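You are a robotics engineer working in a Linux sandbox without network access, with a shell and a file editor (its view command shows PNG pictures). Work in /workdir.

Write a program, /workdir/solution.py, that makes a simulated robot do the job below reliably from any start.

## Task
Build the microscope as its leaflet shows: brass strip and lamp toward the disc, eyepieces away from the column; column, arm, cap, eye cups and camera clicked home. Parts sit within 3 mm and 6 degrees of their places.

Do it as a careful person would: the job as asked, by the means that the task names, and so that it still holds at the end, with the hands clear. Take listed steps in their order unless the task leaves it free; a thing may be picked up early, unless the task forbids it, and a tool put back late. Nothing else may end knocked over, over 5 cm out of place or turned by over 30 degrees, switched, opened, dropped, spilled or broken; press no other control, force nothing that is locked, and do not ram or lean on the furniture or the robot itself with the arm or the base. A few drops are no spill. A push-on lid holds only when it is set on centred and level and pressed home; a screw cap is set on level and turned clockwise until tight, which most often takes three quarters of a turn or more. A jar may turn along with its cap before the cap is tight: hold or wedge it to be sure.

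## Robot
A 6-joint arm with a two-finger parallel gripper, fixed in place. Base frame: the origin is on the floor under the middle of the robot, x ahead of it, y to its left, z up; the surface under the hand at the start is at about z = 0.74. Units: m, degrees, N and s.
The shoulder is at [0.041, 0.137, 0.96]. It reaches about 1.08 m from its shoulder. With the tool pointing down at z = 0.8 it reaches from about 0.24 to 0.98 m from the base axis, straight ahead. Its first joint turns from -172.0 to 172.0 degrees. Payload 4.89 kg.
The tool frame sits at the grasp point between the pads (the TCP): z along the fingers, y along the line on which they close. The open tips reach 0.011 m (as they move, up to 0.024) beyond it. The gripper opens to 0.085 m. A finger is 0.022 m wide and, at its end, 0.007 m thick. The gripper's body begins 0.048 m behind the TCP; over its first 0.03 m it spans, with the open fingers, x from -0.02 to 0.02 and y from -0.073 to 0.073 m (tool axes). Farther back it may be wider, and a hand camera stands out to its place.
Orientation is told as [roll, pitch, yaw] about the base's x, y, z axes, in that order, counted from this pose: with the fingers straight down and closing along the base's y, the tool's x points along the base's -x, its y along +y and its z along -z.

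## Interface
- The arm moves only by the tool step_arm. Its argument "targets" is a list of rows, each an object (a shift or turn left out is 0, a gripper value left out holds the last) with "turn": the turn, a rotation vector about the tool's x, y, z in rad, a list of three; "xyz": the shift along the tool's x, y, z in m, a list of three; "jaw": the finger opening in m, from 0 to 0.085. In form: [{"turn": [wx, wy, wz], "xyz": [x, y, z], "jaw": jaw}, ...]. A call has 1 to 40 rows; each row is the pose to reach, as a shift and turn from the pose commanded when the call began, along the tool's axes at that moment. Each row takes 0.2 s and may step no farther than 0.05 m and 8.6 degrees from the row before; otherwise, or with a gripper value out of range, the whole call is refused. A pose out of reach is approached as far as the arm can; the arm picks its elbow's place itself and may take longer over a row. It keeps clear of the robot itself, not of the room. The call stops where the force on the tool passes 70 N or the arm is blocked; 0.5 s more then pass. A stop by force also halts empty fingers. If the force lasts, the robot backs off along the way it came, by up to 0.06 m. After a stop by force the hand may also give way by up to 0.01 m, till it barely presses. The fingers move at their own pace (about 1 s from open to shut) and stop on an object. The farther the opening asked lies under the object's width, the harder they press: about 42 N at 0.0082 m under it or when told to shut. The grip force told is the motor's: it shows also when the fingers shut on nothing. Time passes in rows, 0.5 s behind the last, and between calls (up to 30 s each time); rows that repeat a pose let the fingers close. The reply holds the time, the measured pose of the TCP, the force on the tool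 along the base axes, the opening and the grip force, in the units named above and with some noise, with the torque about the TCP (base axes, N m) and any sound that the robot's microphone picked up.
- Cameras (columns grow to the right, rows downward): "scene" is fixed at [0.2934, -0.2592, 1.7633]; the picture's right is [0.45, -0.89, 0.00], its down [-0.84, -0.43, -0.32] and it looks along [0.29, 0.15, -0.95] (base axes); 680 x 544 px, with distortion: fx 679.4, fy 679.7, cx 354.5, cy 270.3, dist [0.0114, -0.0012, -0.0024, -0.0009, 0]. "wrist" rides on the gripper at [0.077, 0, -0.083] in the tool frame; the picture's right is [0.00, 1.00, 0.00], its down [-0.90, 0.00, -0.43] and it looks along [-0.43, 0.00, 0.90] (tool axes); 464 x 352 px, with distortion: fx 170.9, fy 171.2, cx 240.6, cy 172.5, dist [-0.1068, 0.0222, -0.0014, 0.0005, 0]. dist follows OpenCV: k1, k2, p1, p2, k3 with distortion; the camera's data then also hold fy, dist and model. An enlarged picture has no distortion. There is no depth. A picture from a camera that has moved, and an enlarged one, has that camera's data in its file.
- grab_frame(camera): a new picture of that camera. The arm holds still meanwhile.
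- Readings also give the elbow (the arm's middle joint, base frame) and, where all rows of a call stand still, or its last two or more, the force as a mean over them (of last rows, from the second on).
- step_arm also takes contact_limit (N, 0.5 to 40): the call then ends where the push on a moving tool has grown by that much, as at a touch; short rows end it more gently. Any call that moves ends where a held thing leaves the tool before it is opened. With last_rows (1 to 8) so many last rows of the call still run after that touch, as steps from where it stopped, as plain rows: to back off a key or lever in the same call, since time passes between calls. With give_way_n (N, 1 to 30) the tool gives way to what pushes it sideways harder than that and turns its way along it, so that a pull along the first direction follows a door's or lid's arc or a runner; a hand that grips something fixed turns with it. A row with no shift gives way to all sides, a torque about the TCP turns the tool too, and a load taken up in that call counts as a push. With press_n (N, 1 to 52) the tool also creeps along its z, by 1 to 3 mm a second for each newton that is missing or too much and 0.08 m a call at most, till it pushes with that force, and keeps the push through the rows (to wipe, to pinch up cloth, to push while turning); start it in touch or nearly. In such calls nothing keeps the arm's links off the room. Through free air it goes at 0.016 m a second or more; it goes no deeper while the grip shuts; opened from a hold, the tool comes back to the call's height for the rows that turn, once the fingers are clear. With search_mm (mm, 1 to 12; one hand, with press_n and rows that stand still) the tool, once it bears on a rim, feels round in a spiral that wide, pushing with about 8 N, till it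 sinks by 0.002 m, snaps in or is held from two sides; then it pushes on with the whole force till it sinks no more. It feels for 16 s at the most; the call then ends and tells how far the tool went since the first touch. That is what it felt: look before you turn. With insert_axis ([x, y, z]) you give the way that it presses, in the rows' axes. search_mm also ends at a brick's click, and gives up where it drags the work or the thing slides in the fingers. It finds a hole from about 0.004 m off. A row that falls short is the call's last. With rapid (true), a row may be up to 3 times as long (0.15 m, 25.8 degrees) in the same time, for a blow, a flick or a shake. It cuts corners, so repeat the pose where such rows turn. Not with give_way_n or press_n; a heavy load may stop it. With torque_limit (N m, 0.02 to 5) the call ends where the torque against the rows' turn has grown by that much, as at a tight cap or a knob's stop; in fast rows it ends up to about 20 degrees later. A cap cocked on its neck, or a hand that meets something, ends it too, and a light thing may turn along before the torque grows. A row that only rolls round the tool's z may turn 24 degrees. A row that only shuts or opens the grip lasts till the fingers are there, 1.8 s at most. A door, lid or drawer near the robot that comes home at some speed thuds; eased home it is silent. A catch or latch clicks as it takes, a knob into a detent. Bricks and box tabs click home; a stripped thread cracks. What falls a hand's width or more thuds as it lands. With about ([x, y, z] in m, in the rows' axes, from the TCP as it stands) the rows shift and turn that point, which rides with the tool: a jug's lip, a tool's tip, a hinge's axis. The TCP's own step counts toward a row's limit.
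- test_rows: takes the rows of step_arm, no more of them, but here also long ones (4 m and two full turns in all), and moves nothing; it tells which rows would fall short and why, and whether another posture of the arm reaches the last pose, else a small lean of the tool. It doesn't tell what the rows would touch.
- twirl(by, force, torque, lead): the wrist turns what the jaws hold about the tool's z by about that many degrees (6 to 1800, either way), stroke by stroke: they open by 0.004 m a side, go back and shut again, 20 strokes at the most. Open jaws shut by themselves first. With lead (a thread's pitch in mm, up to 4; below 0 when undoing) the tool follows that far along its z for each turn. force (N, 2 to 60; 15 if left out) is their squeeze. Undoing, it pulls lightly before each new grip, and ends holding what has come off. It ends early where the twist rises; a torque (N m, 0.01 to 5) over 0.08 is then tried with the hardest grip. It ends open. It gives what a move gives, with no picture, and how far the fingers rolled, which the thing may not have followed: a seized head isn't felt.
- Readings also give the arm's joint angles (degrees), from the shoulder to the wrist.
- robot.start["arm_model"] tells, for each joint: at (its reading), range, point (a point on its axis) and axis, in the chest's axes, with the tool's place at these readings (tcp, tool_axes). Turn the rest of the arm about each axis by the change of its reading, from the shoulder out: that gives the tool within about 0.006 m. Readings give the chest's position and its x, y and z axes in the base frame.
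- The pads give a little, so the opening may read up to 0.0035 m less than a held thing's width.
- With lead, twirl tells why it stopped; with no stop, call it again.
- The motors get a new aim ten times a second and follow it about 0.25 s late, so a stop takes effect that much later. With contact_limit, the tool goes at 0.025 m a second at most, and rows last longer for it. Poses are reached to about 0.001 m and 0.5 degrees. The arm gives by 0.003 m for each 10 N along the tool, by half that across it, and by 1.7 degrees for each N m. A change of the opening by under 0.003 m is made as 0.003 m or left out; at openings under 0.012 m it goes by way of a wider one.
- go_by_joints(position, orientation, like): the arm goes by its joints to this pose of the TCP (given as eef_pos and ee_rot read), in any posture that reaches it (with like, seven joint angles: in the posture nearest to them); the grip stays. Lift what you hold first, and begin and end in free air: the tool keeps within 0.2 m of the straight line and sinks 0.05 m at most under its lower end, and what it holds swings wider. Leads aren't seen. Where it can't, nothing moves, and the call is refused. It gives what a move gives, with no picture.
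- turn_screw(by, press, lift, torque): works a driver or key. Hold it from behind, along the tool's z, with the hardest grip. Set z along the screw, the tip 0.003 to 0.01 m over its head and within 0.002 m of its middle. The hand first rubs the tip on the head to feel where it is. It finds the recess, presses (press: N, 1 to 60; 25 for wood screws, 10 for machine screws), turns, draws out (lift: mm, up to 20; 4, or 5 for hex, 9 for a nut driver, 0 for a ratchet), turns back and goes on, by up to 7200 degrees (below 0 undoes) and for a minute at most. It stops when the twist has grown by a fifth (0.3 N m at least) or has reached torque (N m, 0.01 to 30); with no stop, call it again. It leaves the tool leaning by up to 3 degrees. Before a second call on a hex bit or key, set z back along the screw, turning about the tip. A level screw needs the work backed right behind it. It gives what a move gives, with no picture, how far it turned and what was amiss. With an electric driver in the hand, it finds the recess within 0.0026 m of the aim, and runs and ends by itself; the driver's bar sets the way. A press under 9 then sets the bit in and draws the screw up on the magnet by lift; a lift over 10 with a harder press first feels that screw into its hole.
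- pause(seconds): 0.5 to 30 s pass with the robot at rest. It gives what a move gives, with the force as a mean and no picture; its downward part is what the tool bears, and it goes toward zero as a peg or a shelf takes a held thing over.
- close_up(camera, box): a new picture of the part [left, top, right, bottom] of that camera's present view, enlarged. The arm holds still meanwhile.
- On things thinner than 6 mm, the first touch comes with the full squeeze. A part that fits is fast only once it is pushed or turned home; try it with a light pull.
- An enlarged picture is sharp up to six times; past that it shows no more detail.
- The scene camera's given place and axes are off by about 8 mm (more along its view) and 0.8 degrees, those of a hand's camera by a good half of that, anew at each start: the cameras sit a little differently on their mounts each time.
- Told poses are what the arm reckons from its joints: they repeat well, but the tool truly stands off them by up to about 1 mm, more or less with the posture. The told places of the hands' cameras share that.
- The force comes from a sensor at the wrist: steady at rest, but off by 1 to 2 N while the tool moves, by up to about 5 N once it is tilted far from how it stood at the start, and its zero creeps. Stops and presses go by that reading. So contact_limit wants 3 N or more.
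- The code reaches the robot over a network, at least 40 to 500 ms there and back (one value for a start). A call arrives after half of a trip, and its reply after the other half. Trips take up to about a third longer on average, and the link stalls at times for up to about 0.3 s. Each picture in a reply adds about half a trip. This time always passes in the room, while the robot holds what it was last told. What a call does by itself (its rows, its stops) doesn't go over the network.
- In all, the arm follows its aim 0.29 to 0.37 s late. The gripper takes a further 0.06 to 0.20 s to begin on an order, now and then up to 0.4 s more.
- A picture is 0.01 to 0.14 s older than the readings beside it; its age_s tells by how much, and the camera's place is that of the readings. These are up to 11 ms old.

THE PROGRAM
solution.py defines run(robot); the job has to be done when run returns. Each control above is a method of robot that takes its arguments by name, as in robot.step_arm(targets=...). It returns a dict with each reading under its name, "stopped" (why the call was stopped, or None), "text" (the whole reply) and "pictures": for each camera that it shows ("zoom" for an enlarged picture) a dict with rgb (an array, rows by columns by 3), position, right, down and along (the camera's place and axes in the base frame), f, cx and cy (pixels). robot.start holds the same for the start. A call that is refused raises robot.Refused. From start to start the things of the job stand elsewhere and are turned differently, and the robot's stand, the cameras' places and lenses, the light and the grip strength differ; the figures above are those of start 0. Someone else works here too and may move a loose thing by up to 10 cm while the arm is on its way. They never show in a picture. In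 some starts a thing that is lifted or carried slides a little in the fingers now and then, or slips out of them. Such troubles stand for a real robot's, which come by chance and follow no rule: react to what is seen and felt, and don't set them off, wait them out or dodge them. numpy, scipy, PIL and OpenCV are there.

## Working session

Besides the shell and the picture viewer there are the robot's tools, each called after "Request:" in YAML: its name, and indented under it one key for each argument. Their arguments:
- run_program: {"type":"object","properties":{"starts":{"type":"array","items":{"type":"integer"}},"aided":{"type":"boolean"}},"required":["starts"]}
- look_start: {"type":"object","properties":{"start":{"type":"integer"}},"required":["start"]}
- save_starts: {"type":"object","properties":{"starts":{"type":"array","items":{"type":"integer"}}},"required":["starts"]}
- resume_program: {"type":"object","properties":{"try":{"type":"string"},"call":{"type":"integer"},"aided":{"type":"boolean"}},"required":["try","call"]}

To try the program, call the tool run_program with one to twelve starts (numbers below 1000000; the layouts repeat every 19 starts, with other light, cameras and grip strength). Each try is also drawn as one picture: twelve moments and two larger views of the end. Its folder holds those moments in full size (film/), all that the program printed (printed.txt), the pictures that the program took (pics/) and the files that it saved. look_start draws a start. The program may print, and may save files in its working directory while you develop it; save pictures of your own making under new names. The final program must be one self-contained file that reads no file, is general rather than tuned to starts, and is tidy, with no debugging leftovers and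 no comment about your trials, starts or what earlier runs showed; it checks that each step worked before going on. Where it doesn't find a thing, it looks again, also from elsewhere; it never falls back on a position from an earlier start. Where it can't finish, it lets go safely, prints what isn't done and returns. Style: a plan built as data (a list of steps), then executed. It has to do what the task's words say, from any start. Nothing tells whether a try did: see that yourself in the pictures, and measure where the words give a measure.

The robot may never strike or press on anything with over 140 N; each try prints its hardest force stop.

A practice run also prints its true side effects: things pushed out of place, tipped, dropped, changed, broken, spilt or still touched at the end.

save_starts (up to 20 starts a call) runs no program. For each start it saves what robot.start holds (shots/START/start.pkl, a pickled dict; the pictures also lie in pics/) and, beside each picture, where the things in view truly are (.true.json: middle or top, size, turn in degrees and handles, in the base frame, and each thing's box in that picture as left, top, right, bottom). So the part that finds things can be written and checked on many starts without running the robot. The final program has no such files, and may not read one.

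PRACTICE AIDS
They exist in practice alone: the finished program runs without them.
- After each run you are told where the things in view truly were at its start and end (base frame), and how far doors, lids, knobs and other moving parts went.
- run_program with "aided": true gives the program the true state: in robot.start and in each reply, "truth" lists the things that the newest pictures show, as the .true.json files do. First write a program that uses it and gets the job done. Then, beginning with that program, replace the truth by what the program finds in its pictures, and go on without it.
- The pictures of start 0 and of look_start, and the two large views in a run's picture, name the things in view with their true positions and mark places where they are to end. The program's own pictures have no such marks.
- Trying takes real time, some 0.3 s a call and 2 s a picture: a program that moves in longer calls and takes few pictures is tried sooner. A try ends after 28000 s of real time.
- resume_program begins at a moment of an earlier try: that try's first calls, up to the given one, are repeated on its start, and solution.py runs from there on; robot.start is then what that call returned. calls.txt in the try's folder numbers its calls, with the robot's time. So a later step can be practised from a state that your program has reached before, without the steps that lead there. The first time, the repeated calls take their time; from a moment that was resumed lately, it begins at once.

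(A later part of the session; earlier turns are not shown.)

Request:
run_program:
  starts: [0,2,12]

```text
start 0: the program ran to its end; ended at 730 s after 527 calls; force stops 0; side effects: none; picture: runs/009_start0/film.png
truly, at the start (base frame, m): microscope foot middle [0.556, -0.13, 0.773], turned -90.0 degrees; black stage disc middle [0.461, 0.205, 0.753], turned -90.0 degrees; spot lamp middle [0.697, 0.285, 0.775], turned -33.0 degrees; black spacer sleeve middle [0.555, 0.229, 0.77], turned 3.0 degrees; zoom body middle [0.66, -0.276, 0.783], turned -42.0 degrees; binocular head middle [0.492, -0.295, 0.788], turned -90.0 degrees; eyepiece middle [0.577, -0.348, 0.769], turned 47.0 degrees; eyepiece middle [0.631, -0.46, 0.769], turned -90.0 degrees; silver camera adapter middle [0.47, -0.374, 0.768], turned -99.0 degrees; square column middle [0.631, 0.14, 0.843], turned -90.0 degrees; focus arm middle [0.544, 0.04, 0.769], turned -90.0 degrees; column cap middle [0.475, 0.137, 0.756], turned -78.0 degrees; grey eye cup middle [0.659, -0.363, 0.755], turned 109.0 degrees; grey eye cup middle [0.562, -0.437, 0.755], turned 63.0 degrees; blue camera middle [0.456, -0.465, 0.768], turned -90.0 degrees; folded orange t-shirt middle [0.56, 0.486, 0.769], turned -89.0 degrees
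truly, at the end (base frame, m): microscope foot middle [0.556, -0.13, 0.773], turned -90.0 degrees; black stage disc middle [0.536, -0.13, 0.769], turned -105.0 degrees; spot lamp middle [0.536, -0.191, 0.799], turned -90.0 degrees; black spacer sleeve middle [0.632, -0.13, 0.82], turned -91.0 degrees; zoom body middle [0.536, -0.129, 0.861], turned -27.0 degrees; binocular head middle [0.495, 0.151, 0.788], turned 0.0 degrees; eyepiece middle [0.577, -0.348, 0.769], turned 47.0 degrees; eyepiece middle [0.631, -0.46, 0.769], turned -90.0 degrees; silver camera adapter middle [0.47, -0.374, 0.768], turned -99.0 degrees; square column middle [0.631, -0.13, 0.859], turned -90.0 degrees; focus arm middle [0.579, -0.129, 0.864], turned -91.0 degrees; column cap middle [0.631, -0.13, 0.954], turned -91.0 degrees; grey eye cup middle [0.659, -0.363, 0.755], turned 109.0 degrees; grey eye cup middle [0.562, -0.437, 0.755], turned 63.0 degrees; blue camera middle [0.456, -0.465, 0.768], turned -90.0 degrees
head: the zoom body is not where it was
head: the zoom body is not where it was
head: the zoom body is not where it was
head: the zoom body is not where it was
head: the zoom body is not where it was
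head: the zoom body is not where it was
head: the zoom body is not where it was
head: the zoom body is not where it was
Stopped: the head could not be built in
Not done: head, left eyepiece, right eyepiece, left eye cup, right eye cup, camera adapter, camera

start 2: the program ran to its end; ended at 789 s after 410 calls; force stops 0; side effects: none; picture: runs/009_start2/film.png
truly, at the start (base frame, m): microscope foot middle [0.556, 0.02, 0.773], turned -90.0 degrees; black stage disc middle [0.461, 0.355, 0.753], turned -90.0 degrees; spot lamp middle [0.7, 0.399, 0.775], turned -23.0 degrees; black spacer sleeve middle [0.547, 0.435, 0.762], turned -11.0 degrees; zoom body middle [0.68, -0.187, 0.783], turned 64.0 degrees; binocular head middle [0.438, -0.144, 0.788], turned -10.0 degrees; eyepiece middle [0.602, -0.197, 0.769], turned 136.0 degrees; eyepiece middle [0.614, -0.327, 0.769], turned -68.0 degrees; silver camera adapter middle [0.456, -0.24, 0.768], turned -90.0 degrees; square column middle [0.631, 0.29, 0.843], turned -90.0 degrees; focus arm middle [0.473, 0.197, 0.769], turned 99.0 degrees; column cap middle [0.441, 0.281, 0.756], turned 139.0 degrees; grey eye cup middle [0.576, -0.271, 0.755], turned 109.0 degrees; grey eye cup middle [0.551, -0.32, 0.755], turned 90.0 degrees; blue camera middle [0.456, -0.315, 0.768], turned -90.0 degrees; green work board middle [0.536, 0.02, 0.757], turned -90.0 degrees
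truly, at the end (base frame, m): microscope foot middle [0.557, 0.02, 0.773], turned -90.0 degrees; black stage disc middle [0.537, 0.019, 0.769], turned -151.0 degrees; spot lamp middle [0.536, -0.042, 0.799], turned -91.0 degrees; black spacer sleeve middle [0.632, 0.02, 0.82], turned -90.0 degrees; zoom body middle [0.537, 0.018, 0.861], turned 79.0 degrees; binocular head middle [0.465, 0.292, 0.788], turned 30.0 degrees; eyepiece middle [0.602, -0.197, 0.769], turned 136.0 degrees; eyepiece middle [0.614, -0.327, 0.769], turned -68.0 degrees; silver camera adapter middle [0.456, -0.24, 0.768], turned -90.0 degrees; square column middle [0.632, 0.02, 0.859], turned -90.0 degrees; focus arm middle [0.579, 0.019, 0.864], turned -89.0 degrees; column cap middle [0.632, 0.02, 0.954], turned 89.0 degrees; grey eye cup middle [0.576, -0.271, 0.755], turned 109.0 degrees; grey eye cup middle [0.551, -0.32, 0.755], turned 90.0 degrees; blue camera middle [0.456, -0.315, 0.768], turned -90.0 degrees
head: the zoom body is not where it was
head: the zoom body is not where it was
head: the zoom body is not where it was
head: the zoom body is not where it was
head: the zoom body is not where it was
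head: the zoom body is not where it was
head: the zoom body is not where it was
head: the zoom body is not where it was
Stopped: the head could not be built in
Not done: head, left eyepiece, right eyepiece, left eye cup, right eye cup, camera adapter, camera

start 12: the program ran to its end; ended at 685 s after 445 calls; force stops 0; side effects: none; picture: runs/009_start12/film.png
truly, at the start (base frame, m): microscope foot middle [0.656, 0.02, 0.773], turned -90.0 degrees; black stage disc middle [0.561, 0.355, 0.753], turned -90.0 degrees; spot lamp middle [0.808, 0.261, 0.775], turned 164.0 degrees; black spacer sleeve middle [0.51, 0.222, 0.77], turned 89.0 degrees; zoom body middle [0.758, -0.127, 0.783], turned 177.0 degrees; binocular head middle [0.54, -0.15, 0.788], turned 58.0 degrees; eyepiece middle [0.733, -0.197, 0.769], turned -34.0 degrees; eyepiece middle [0.707, -0.341, 0.769], turned 5.0 degrees; silver camera adapter middle [0.678, -0.201, 0.768], turned 117.0 degrees; square column middle [0.731, 0.29, 0.843], turned -90.0 degrees; focus arm middle [0.644, 0.19, 0.769], turned -90.0 degrees; column cap middle [0.556, 0.28, 0.756], turned -90.0 degrees; grey eye cup middle [0.651, -0.25, 0.755], turned 90.0 degrees; grey eye cup middle [0.761, -0.328, 0.755], turned -10.0 degrees; blue camera middle [0.644, -0.336, 0.768], turned -122.0 degrees; green work board middle [0.636, 0.02, 0.757], turned -90.0 degrees
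truly, at the end (base frame, m): microscope foot middle [0.656, 0.02, 0.773], turned -90.0 degrees; black stage disc middle [0.636, 0.02, 0.769], turned -136.0 degrees; spot lamp middle [0.637, -0.041, 0.799], turned -90.0 degrees; zoom body middle [0.636, 0.021, 0.861], turned 178.0 degrees; binocular head middle [0.556, -0.17, 0.788], turned -30.0 degrees; eyepiece middle [0.733, -0.197, 0.769], turned -34.0 degrees; eyepiece middle [0.707, -0.341, 0.769], turned 5.0 degrees; silver camera adapter middle [0.678, -0.201, 0.768], turned 117.0 degrees; square column middle [0.731, 0.02, 0.859], turned -90.0 degrees; focus arm middle [0.679, 0.02, 0.864], turned -91.0 degrees; column cap middle [0.731, 0.02, 0.954], turned -91.0 degrees; grey eye cup middle [0.651, -0.25, 0.755], turned 90.0 degrees; grey eye cup middle [0.761, -0.328, 0.755], turned -10.0 degrees; blue camera middle [0.644, -0.336, 0.768], turned -122.0 degrees; address label middle [0.599, -0.45, 0.815], turned -90.0 degrees; green work board middle [0.636, 0.02, 0.757], turned -90.0 degrees
head: the zoom body is not where it was
head: the zoom body is not where it was
head: the zoom body is not where it was
head: the zoom body is not where it was
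head: the zoom body is not where it was
head: the zoom body is not where it was
head: the zoom body is not where it was
head: the zoom body is not where it was
Stopped: the head could not be built in
Not done: head, left eyepiece, right eyepiece, left eye cup, right eye cup, camera adapter, camera
```

```bash
cd /workdir && ls && wc -l src/*.py && ls runs | tail -8 && ls runs/009_start0 | head -80
```

```text
__pycache__
build.sh
dev
pics
runs
shots
solution.py
src
start0
tmp
   18 src/05_dev.py
  250 src/10_geometry.py
  127 src/20_parts.py
  201 src/30_robot.py
  109 src/40_views.py
  118 src/50_fit.py
  140 src/55_search.py
  219 src/58_scene.py
  211 src/60_planning.py
  489 src/70_job.py
 1882 total
007_start18
007_start2
007_start6
007_start9
008_start0
009_start0
009_start12
009_start2
calls.txt
film
film.png
log.txt
pics
printed.txt
solution.py
v001_calib.png
v002_calib.png
v003_calib.png
v004_leaflet.png
v005_survey.png
v006_survey.png
v007_survey.png
v008_survey.png
v009_sight_stage_disc.png
v010_grip_stage_disc.png
v011_grip_stage_disc.png
v012_seat_stage_disc.png
v013_grip_stage_disc.png
v014_seat_stage_disc.png
v015_grip_stage_disc.png
v016_done_stage_disc.png
v017_sight_lamp.png
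v018_grip_lamp.png
v019_grip_lamp.png
v020_seat_lamp.png
v021_grip_lamp.png
v022_seat_lamp.png
v023_grip_lamp.png
v024_done_lamp.png
v025_sight_column.png
v026_grip_column.png
v027_grip_column.png
v028_seat_column.png
v029_grip_column.png
v030_seat_column.png
v031_grip_column.png
v032_done_column.png
v033_sight_sleeve.png
v034_grip_sleeve.png
v035_grip_sleeve.png
v036_seat_sleeve.png
v037_grip_sleeve.png
v038_seat_sleeve.png
v039_grip_sleeve.png
v040_done_sleeve.png
v041_sight_focus_arm.png
v042_grip_focus_arm.png
v043_grip_focus_arm.png
v044_seat_focus_arm.png
v045_grip_focus_arm.png
v046_seat_focus_arm.png
v047_grip_focus_arm.png
v048_done_focus_arm.png
v049_sight_column_cap.png
v050_grip_column_cap.png
v051_grip_column_cap.png
v052_seat_column_cap.png
v053_grip_column_cap.png
v054_seat_column_cap.png
v055_grip_column_cap.png
v056_done_column_cap.png
v057_sight_zoom_body.png
v058_grip_zoom_body.png
v059_grip_zoom_body.png
v060_seat_zoom_body.png
v061_grip_zoom_body.png
v062_seat_zoom_body.png
v063_grip_zoom_body.png
v064_done_zoom_body.png
v065_sight_binocular_head.png
v066_grip_binocular_head.png
v067_grip_binocular_head.png
v068_seat_head.png
v069_survey.png
v070_survey.png
v071_survey.png
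v072_survey.png
v073_survey.png
```

```bash
cd /workdir && cat src/05_dev.py src/10_geometry.py src/20_parts.py
```

```text
import numpy as np, cv2, time as _time, pickle as _pickle  #DEV
np.set_printoptions(precision=2, suppress=True, linewidth=200)  #DEV
_DEV = {'n': 0, 't': 0.0, 'views': None}  #DEV
_LOG = open("log.txt", "w") if __name__ != "__main__" else None  #DEV
def log(*a): print(f"[{_DEV['t']:6.1f}]", *a, flush=True, file=_LOG)  #DEV
def show(a, b, shape=None, axes=None):  #DEV
    m = np.zeros(3) if shape is None else shape.middle; R = np.eye(3) if axes is None else axes[:3, :3]  #DEV
    return f"{(apply(b, m) - apply(a, m)) @ R * 1000}{np.degrees(vector_of(b @ inverse(a))) @ R}".replace('  ', ' ')  #DEV
def snap(tag, view, items):  #DEV
    im = (255 * (np.clip(view.rgb, 0, 255) / 255.) ** .75).astype(np.uint8); _DEV['n'] += 1  #DEV
    for i, (S, T) in enumerate(items):  #DEV
        if not view.may_show(apply(T, S.middle), S.radius): continue  #DEV
        P = apply(T, S.outline(apply(inverse(T), view.eye), 300, lambda p: view.shows(apply(T, p)))[1])  #DEV
        u = np.round(view.pixels(P[~view.hidden(P, items[:i] + items[i + 1:])])).astype(int)  #DEV
        im[u[:, 1], u[:, 0]] = [(255, 0, 0), (255, 255, 0), (0, 255, 255), (255, 0, 255)][i % 4]  #DEV
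    name = f"v{_DEV['n']:03d}_{tag.replace(' ', '_')}"; cv2.imwrite(name + '.png', im[..., ::-1])  #DEV
    names = {v.shape if isinstance(v, Kind) else v: k for k, v in globals().items() if isinstance(v, (Kind, Shape))}  #DEV
    with open('views.pkl', 'ab') as f: _pickle.dump((name, np.clip(view.rgb + .5, 0, 255).astype(np.uint8), view.known, view.f, view.centre, view.tool, view.jaw, view.source.mount, [(names.get(S), T) for S, T in items]), f)  #DEV
import functools
import itertools
from dataclasses import dataclass, field

import cv2
import numpy as np
from scipy.spatial.transform import Rotation

MM = 0.001
X, Y, Z = np.eye(3)


# ---------------------------------------------------------------------------
# Poses (4 x 4 matrices)
# ---------------------------------------------------------------------------

def pose(position=(0, 0, 0), rotation=None):
    out = np.eye(4)
    out[:3, 3] = position
    if rotation is not None:
        out[:3, :3] = rotation
    return out


def shift(x=0.0, y=0.0, z=0.0):
    return pose((x, y, z))


def rotation_of(vector):
    return cv2.Rodrigues(np.asarray(vector, float))[0]


def vector_of(rotation):
    return Rotation.from_matrix(rotation[:3, :3]).as_rotvec()


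def turn(axis, degrees):
    return pose(rotation=rotation_of(np.radians(degrees) * np.asarray(axis, float)))


def inverse(p):
    return pose(-p[:3, :3].T @ p[:3, 3], p[:3, :3].T)


def apply(p, points):
    return np.asarray(points) @ p[:3, :3].T + p[:3, 3]


def moved(p, offset):
    """The pose, shifted along the base axes."""
    return pose(offset) @ p


def nudged(p, step):
    """The pose after a small shift and turn (six numbers) in its own axes."""
    return p @ pose(step[:3], rotation_of(step[3:]))


def twist(p):
    return np.r_[p[:3, 3], vector_of(p)]


def unit(v):
    v = np.asarray(v, float)
    return v / np.maximum(np.linalg.norm(v, axis=-1, keepdims=True), 1e-12)


def angle_between(a, b):
    return np.degrees(np.arccos(np.clip(unit(a) @ unit(b), -1, 1)))


def swing(a, b):
    """The shortest rotation that takes direction a to direction b."""
    axis = np.cross(a, b)
    if np.linalg.norm(axis) < 1e-9:
        axis = np.cross(a, X if abs(a[0]) < 0.9 else Y)
    return rotation_of(unit(axis) * np.radians(angle_between(a, b)))


def heading(p):
    return np.degrees(np.arctan2(p[1, 0], p[0, 0]))


# ---------------------------------------------------------------------------
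# Shapes
# ---------------------------------------------------------------------------

WHITE, DARK, BLUE, METAL, GLASS, BRASS, GREEN = range(7)


@dataclass
class Loft:
    """A solid through cross-sections (half x, half y, corner radius, z, tone of the next band), in mm."""
    rings: list
    place: np.ndarray = field(default_factory=pose)
    is_round: bool = False

    def slabs(self):
        """Rounded boxes (half x, half y, corner radius, low z, high z) that enclose the solid."""
        slabs = []
        for a, b in zip(self.rings, self.rings[1:]):
            section = list(max(a, b)[:3])
            if b[3] > a[3] and slabs and slabs[-1][:3] == section:
                slabs[-1][4] = b[3]
            elif b[3] > a[3]:
                slabs.append([*section, a[3], b[3]])
        return np.array(slabs, float)


def lathe(*profile, place=None):
    """A solid of revolution from (radius, z, tone) points."""
    return Loft([(r, r, r, z, tone) for r, z, tone in profile], pose() if place is None else place, True)


def block(half_x, half_y, corner, low, high, tone, bevel=0.0, hole=None, place=None):
    """A rounded block; `hole` is (half width, z of its floor) of a square hole from the top."""
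    inner = (half_x - bevel, half_y - bevel, max(corner - bevel, 0.0))
    through = hole is not None and hole[1] <= low
    rings = [(hole[0], hole[0], 0, low) if through else (0, 0, 0, low), (*inner, low)]
    if bevel:
        rings += [(half_x, half_y, corner, low + bevel), (half_x, half_y, corner, high - bevel)]
    rings.append((*inner, high))
    if hole is None:
        rings.append((0, 0, 0, high))
    else:
        rings += [(hole[0], hole[0], 0, high), (hole[0], hole[0], 0, hole[1])]
    return Loft([(*ring, tone) for ring in rings], pose() if place is None else place)


class Shape:
    """A mesh of lofts that tells which of its edges and faces an eye sees."""

    def __init__(self, *lofts):
        self.lofts = lofts
        self.points = np.zeros((0, 3))
        self.quads, self.edges, self.sides = (np.zeros((0, n), int) for n in (4, 2, 2))
        self.normals, self.tones, self.creases = np.zeros((0, 3)), np.zeros(0, int), np.zeros(0, bool)
        for loft in lofts:
            self._add(loft)
        corners = self.points[self.quads]
        self.centres = corners.mean(1)
        self.areas = np.linalg.norm(np.cross(corners[:, 2] - corners[:, 0], corners[:, 3] - corners[:, 1]), axis=1) / 2
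        self.middle = (self.points.min(0) + self.points.max(0)) / 2
        self.radius = np.linalg.norm(self.points - self.middle, axis=1).max()
        self.skin = np.r_[self.surface(250), self.points[::max(1, len(self.points) // 100)]]

    def _add(self, loft):
        rings = np.array(loft.rings, float)
        if loft.is_round:
            angles, quadrant = np.arange(32) * np.pi / 16, np.zeros((32, 2))
        else:
            angles = (np.arange(4)[:, None] + np.linspace(0, 1, 5)).ravel() * np.pi / 2
            quadrant = np.repeat([[1, 1], [-1, 1], [-1, -1], [1, -1]], 5, axis=0)
        rays = np.c_[np.cos(angles), np.sin(angles)]
        outward = unit(rays + np.roll(rays, -1, 0))
        flat = (rings[:, None, :2] - rings[:, None, 2:3]) * quadrant + rings[:, None, 2:3] * rays
        count, n = len(rings), len(angles)
        points = np.dstack([flat, np.repeat(rings[:, 3:4], n, 1)]) * MM
        widening = (np.diff(flat, axis=0) * outward).sum(2)
        normals = unit(np.dstack([np.diff(rings[:, 3])[:, None, None] * outward, -widening]))
        vertex = len(self.points) + np.arange(count * n).reshape(count, n)
        face = len(self.quads) + np.arange((count - 1) * n).reshape(count - 1, n)
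        ahead, tones = np.roll(vertex, -1, 1), rings[:-1, 4].astype(int)
        edges = [np.dstack([vertex[:-1], vertex[1:]]).reshape(-1, 2)]
        sides = [np.dstack([np.roll(face, 1, 1), face]).reshape(-1, 2)]
        sharp = (np.maximum(rings[:-1, 2], rings[1:, 2]) < 1) & (np.diff(rings[:, 3]) != 0)
        creases = [(sharp[:, None] & (np.arange(n) % 5 == 2) & (not loft.is_round)).ravel()]
        closed = np.allclose(rings[0, :4], rings[-1, :4])
        for k in range(0 if closed else 1, count - 1):
            edges.append(np.c_[vertex[k], ahead[k]])
            sides.append(np.c_[face[k - 1], face[k]])
            creases.append(((normals[k - 1] * normals[k]).sum(1) < 0.85) | (tones[k - 1] != tones[k]))
        self.points = np.r_[self.points, apply(loft.place, points.reshape(-1, 3))]
        self.quads = np.r_[self.quads, np.dstack([vertex[:-1], ahead[:-1], ahead[1:], vertex[1:]]).reshape(-1, 4)]
        self.normals = np.r_[self.normals, normals.reshape(-1, 3) @ loft.place[:3, :3].T]
        self.tones = np.r_[self.tones, np.repeat(tones, n)]
        self.edges = np.concatenate([self.edges, *edges])
        self.sides = np.concatenate([self.sides, *sides])
        self.creases = np.concatenate([self.creases, *creases])

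    def clearance(self, points):
        """The distance of points (in its frame) from the shape, holes filled; below 0 inside it."""
        nearest = np.full(len(points), np.inf)
        for loft in self.lofts:
            local = apply(inverse(loft.place), points)[:, None] / MM
            half_x, half_y, corner, low, high = loft.slabs.T
            x, y = np.abs(local[..., 0]) - half_x + corner, np.abs(local[..., 1]) - half_y + corner
            side = np.hypot(np.maximum(x, 0), np.maximum(y, 0)) + np.minimum(np.maximum(x, y), 0) - corner
            end = np.maximum(low - local[..., 2], local[..., 2] - high)
            distance = np.hypot(np.maximum(side, 0), np.maximum(end, 0)) + np.minimum(np.maximum(side, end), 0)
            nearest = np.minimum(nearest, distance.min(1) * MM)
        return nearest

    def facing(self, eye):
        return ((eye - self.centres) * self.normals).sum(1)

    def hides(self, eye, points):
        """Which of the points lie behind this shape as seen from the eye (all in its frame)."""
        hidden = np.zeros(len(points), bool)
        rays, centre = unit(points - eye), self.middle - eye
        near = np.linalg.norm(centre - (rays @ centre)[:, None] * rays, axis=1) < self.radius
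        height = self.facing(eye)
        front = (height > 1e-6) & (self.areas > 1e-9)
        if near.any() and front.any():
            corners = self.points[self.quads[front]] - eye
            walls = unit(np.cross(np.roll(corners, -1, 1), corners)).astype(np.float32)
            inside = (points[near] - eye) @ self.normals[front].T + height[front] < -0.15 * MM
            for k in range(4):
                inside &= rays[near].astype(np.float32) @ walls[:, k].T > -1e-6
            hidden[near] = inside.any(1)
        return hidden

    def outline(self, eye, count, wanted=None):
        """Up to `count` evenly spread visible edge points, as (edge numbers, points, directions);
        `wanted` tells which points are of use."""
        front = (self.facing(eye) > 0)[self.sides]
        live = np.flatnonzero((front[:, 0] != front[:, 1]) | (self.creases & front.any(1)))
        start, end = self.points[self.edges[live, 0]], self.points[self.edges[live, 1]]
        lengths = np.linalg.norm(unit(end - eye) - unit(start - eye), axis=1)
        total = np.cumsum(lengths)
        marks = (np.arange(8 * count) + 0.5) * total[-1] / (8 * count)
        k = np.searchsorted(total, marks)
        points = end[k] + (start[k] - end[k]) * ((total[k] - marks) / lengths[k])[:, None]
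        chosen = np.arange(len(k)) if wanted is None else np.flatnonzero(wanted(points))
        chosen = chosen[::max(1, round(len(chosen) / count))]
        chosen = chosen[~self.hides(eye, points[chosen])]
        return live[k[chosen]], points[chosen], unit(end - start)[k[chosen]]

    def contrasts(self, eye, edges):
        """How surely these edges show: those between two faces of one tone may not."""
        sides = self.sides[edges]
        plain = (self.facing(eye)[sides] > 0).all(1) & (self.tones[sides[:, 0]] == self.tones[sides[:, 1]])
        return np.where(plain, 0.4, 1.0)

    def patches(self, eye, count):
        """Up to `count` evenly spread visible surface points, as (face numbers, points)."""
        return self._spread(self.areas * np.maximum(self.facing(eye), 0), count, eye)

    def surface(self, count):
        return self._spread(self.areas, count, None)[1]

    def _spread(self, weights, count, eye):
        total = np.cumsum(weights)
        k = np.searchsorted(total, (np.arange(count) + 0.5) * total[-1] / count)
        u, v = (0.1 + 0.8 * (np.arange(count)[:, None] * step % 1) for step in (0.7549, 0.5698))
        a, b, c, d = self.points[self.quads[k]].transpose(1, 0, 2)
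        points = (a * (1 - u) + b * u) * (1 - v) + (d * (1 - u) + c * u) * v
        seen = np.ones(count, bool) if eye is None else ~self.hides(eye, points)
        return k[seen], points[seen]


# ---------------------------------------------------------------------------
# The kit (mm; each part's z is its axis, with the origin at its underside)
# ---------------------------------------------------------------------------

def at(x=0.0, y=0.0, z=0.0):
    return shift(x * MM, y * MM, z * MM)


def tube(outer, inner, low, high, tone, place=None):
    return lathe((inner, low, tone), (outer, low, tone), (outer, high, tone), (inner, high, tone),
                 (inner, low, tone), place=place)


@dataclass(frozen=True)
class Site:
    """Where the pads may take a part: the point between them, the width there, the angle of the
    closing line from the part's x, how far the tips reach past the point, a cost, and the line's slope."""
    point: tuple
    width: float
    across: float = 0.0
    bite: float = 9.0
    cost: float = 0.0
    slope: float = 0.0


@dataclass(eq=False)
class Kind:
    """A kind of thing. `sides` is its symmetry about z (0: round); `rests` are the turns in which
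    it can lie besides standing; `reversible` things are the same upside down; the fingers are
    told to shut `squeeze` mm under its width."""
    name: str
    shape: Shape
    sides: int = 1
    sites: tuple = ()
    rests: tuple = ()
    reversible: bool = False
    squeeze: float = 12.0

    def twins(self, steps=24):
        """The poses of the part that look like itself."""
        count = self.sides or steps
        spins = [turn(Z, 360 * k / count) for k in range(count)]
        if not self.reversible:
            return spins
        over = shift(z=2 * self.shape.middle[2]) @ turn(X, 180)
        return spins + [spin @ over for spin in spins]


def all_round(sides, *sites):
    """The sites, repeated for each closing line of a square or round part."""
    angles = (0, 90) if sides else range(0, 180, 15)
    return tuple(Site(tuple(apply(turn(Z, a), s.point)), s.width, a, s.bite, s.cost) for s in sites for a in angles)


ON_SIDE, UPSIDE_DOWN = turn(X, 90), turn(X, 180)
EYE_TUBES = [at(x, -25.1, 73) @ turn(X, 30) for x in (-31, 31)]

FOOT = Kind("foot", Shape(
    block(85, 110, 19.8, 0, 16.3, WHITE, bevel=2.4),
    block(22.9, 22.9, 4.9, 14, 49.6, WHITE, hole=(10.25, 16), place=at(0, 75.1)),
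    tube(33, 30.6, 16, 18.4, METAL, place=at(0, -20)),
    block(12.8, 12.8, 2.5, 15, 29.9, DARK, hole=(7.35, 16), place=at(64, -20))))
DISC = Kind("stage disc", Shape(lathe((0, 0, DARK), (28.8, 0, DARK), (28.8, 10.5, DARK), (0, 10.5, DARK))),
            0, all_round(0, Site((0, 0, 7.5), 58, bite=3.0)), reversible=True)
LAMP = Kind("lamp", Shape(
    block(6.85, 6.85, 0.3, 0, 52, DARK),
    lathe((0, -13.7, METAL), (8.8, -13.7, METAL), (8.8, 7.8, METAL), (12, 14.1, METAL), (12, 18.2, METAL),
          (0, 18.2, METAL), place=at(0, 0, 55.9) @ turn(Y, -120))),
    1, (Site((6, 0, 58), 18, 90, 7.0), *(Site((-2, 0, 54.8), 32, 0, bite, 0.5, 30) for bite in (4.0, 7.0)),
        *(Site((0, 0, z), 14, across, bite, 0.2) for z in (24, 30, 36) for across in (0, 90) for bite in (4.0, 8.0))),
    (turn(X, 95), turn(X, -95), turn(Y, 75), turn(Y, -78)))
COLUMN = Kind("column", Shape(
    block(9.9, 9.9, 0.5, 0, 190, METAL), block(5, 0.1, 0, 39, 177.6, BRASS, place=at(0, -9.9))),
    1, all_round(4, Site((0, 0, 172), 20, bite=12.0), Site((0, 0, 130), 20, bite=7.0, cost=0.5)),
    tuple(ON_SIDE @ turn(Z, a) for a in (0, 90, 180, 270)))
SLEEVE = Kind("sleeve", Shape(block(16.95, 16.95, 2.8, 0, 45, DARK, hole=(10.45, 0))),
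              4, all_round(4, *(Site((0, y, z), 34, cost=abs(y) / 40) for y in (0, -7, 7) for z in (33, 12))),
              (ON_SIDE,), True)
ARM = Kind("focus arm", Shape(
    block(21.95, 21.95, 4.6, 0, 42, WHITE, hole=(10.3, 0)),
    block(16.95, 23, 2.8, 2, 32.2, WHITE, place=at(0, -43.9)),
    tube(32.3, 24.35, 0, 24.2, WHITE, place=at(0, -95)),
    *(lathe((5.7, 17, DARK), (5.7, 24.9, DARK), (14.7, 24.9, DARK), (14.7, 38.3, DARK), (0, 38.3, DARK),
            place=at(0, -41, 18.2) @ turn(Y, a)) for a in (90, -90))),
    1, (*(Site((0, y, z), 44, cost=abs(y) / 40) for y in (0, -8, 8) for z in (30, 12)),
        Site((0, -41, 18), 77, cost=2.0)),
    (turn(X, 172), turn(Y, 80), turn(Y, -80)))
CAP = Kind("column cap", Shape(block(13.9, 13.9, 2.7, 0, 7.6, DARK), block(13.9, 13.9, 2.7, 7.6, 15.9, DARK, 1.8)),
           4, all_round(4, Site((0, 0, 9), 28, bite=5.5)), (UPSIDE_DOWN, ON_SIDE))
ZOOM = Kind("zoom body", Shape(lathe(
    (0, 0, DARK), (21.3, 0, DARK), (21.3, 11, DARK), (24, 11, WHITE), (24, 41.8, WHITE), (27.7, 41.8, DARK),
    (27.7, 53.7, WHITE), (27.7, 69.9, WHITE), (17.5, 69.9, WHITE), (16.35, 68.6, WHITE), (16.35, 53.7, GLASS),
    (0, 53.7, GLASS))),
    0, all_round(0, Site((0, 0, 58), 55.4, bite=10.0), Site((0, 0, 62), 55.4, bite=6.0, cost=0.3)),
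    (turn(X, 85), turn(X, 50), UPSIDE_DOWN))
HEAD = Kind("binocular head", Shape(
    lathe((0, 0, METAL), (16, 0, METAL), (16, 14, METAL)),
    block(47.8, 27.9, 11.8, 14, 47.4, WHITE, bevel=3),
    tube(14.6, 12.5, 47, 63, DARK, place=at(0, 12.1)),
    *(tube(14.55, 12.55, -38, 0, DARK, place=mouth) for mouth in EYE_TUBES)),
    1, (Site((0, 0, 38), 56, 90, 8.0), Site((0, 0, 41), 56, 90, 6.0, 0.3), Site((0, 12, 57), 29, 0, 6.0, 2.0),
        Site((0, 12, 57), 29, 90, 6.0, 2.0), Site((0, 0, 7), 32, 0, 6.0, 3.0)),
    (turn(X, -90), turn(X, 80), turn(Y, 90), turn(Y, -90), turn(X, 22), turn(X, -40), turn(X, -150)))
EYEPIECE = Kind("eyepiece", Shape(lathe(
    (0, 0, METAL), (11.55, 0, METAL), (11.55, 20, DARK), (15.25, 20, DARK), (15.25, 29, WHITE), (15.25, 31, DARK),
    (15.25, 33.1, DARK), (13.05, 35.2, DARK), (13.05, 41.9, DARK), (9, 41.9, GLASS), (0, 41.9, GLASS))),
    0, all_round(0, Site((0, 0, 28), 30.5, bite=5.0), Site((0, 0, 31), 30.5, bite=3.0, cost=0.5)),
    (turn(X, 80), UPSIDE_DOWN))
CUP = Kind("eye cup", Shape(tube(16.55, 13.4, 0, 14, DARK)),
           0, all_round(0, Site((0, 0, 8), 33, bite=5.0)), (ON_SIDE,), True)
ADAPTER = Kind("camera adapter", Shape(lathe(
    (0, 0, METAL), (10.9, 0, METAL), (10.9, 13.9, METAL), (14.6, 13.9, METAL), (14.6, 35.9, METAL),
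    (12.05, 35.9, METAL), (12.05, 39.8, METAL), (11.1, 40.9, METAL), (8, 40.9, GLASS), (0, 40.9, GLASS))),
    0, all_round(0, Site((0, 0, 28), 29.2)), (ON_SIDE, UPSIDE_DOWN))
CAMERA = Kind("camera", Shape(
    tube(16.1, 12.4, 0, 6, DARK), block(19.85, 19.85, 5.4, 6, 39.9, BLUE, bevel=1.0),
    lathe((12, 39.9, DARK), (12, 40.1, DARK), (0, 40.1, DARK))),
    4, all_round(4, Site((0, 0, 28), 40)), (ON_SIDE, UPSIDE_DOWN))

HOLDERS = Shape(block(21.9, 21.9, 3.1, 8, 33.4, DARK, hole=(10.5, 8), place=at(-270, 95)),
                block(17.9, 17.9, 3, 8, 19.4, DARK, hole=(7.5, 8), place=at(-340, 85)))
BOARD = Shape(block(380, 150, 12, 0, 8, GREEN), *HOLDERS.lofts)
COLUMN_HOLDER = at(-270, 95, 8)
LEAFLET = Shape(block(212, 1.5, 0, 0, 307, WHITE, place=turn(X, -30)))
TABLE, BOARD_TOP = 0.740, 0.748
```

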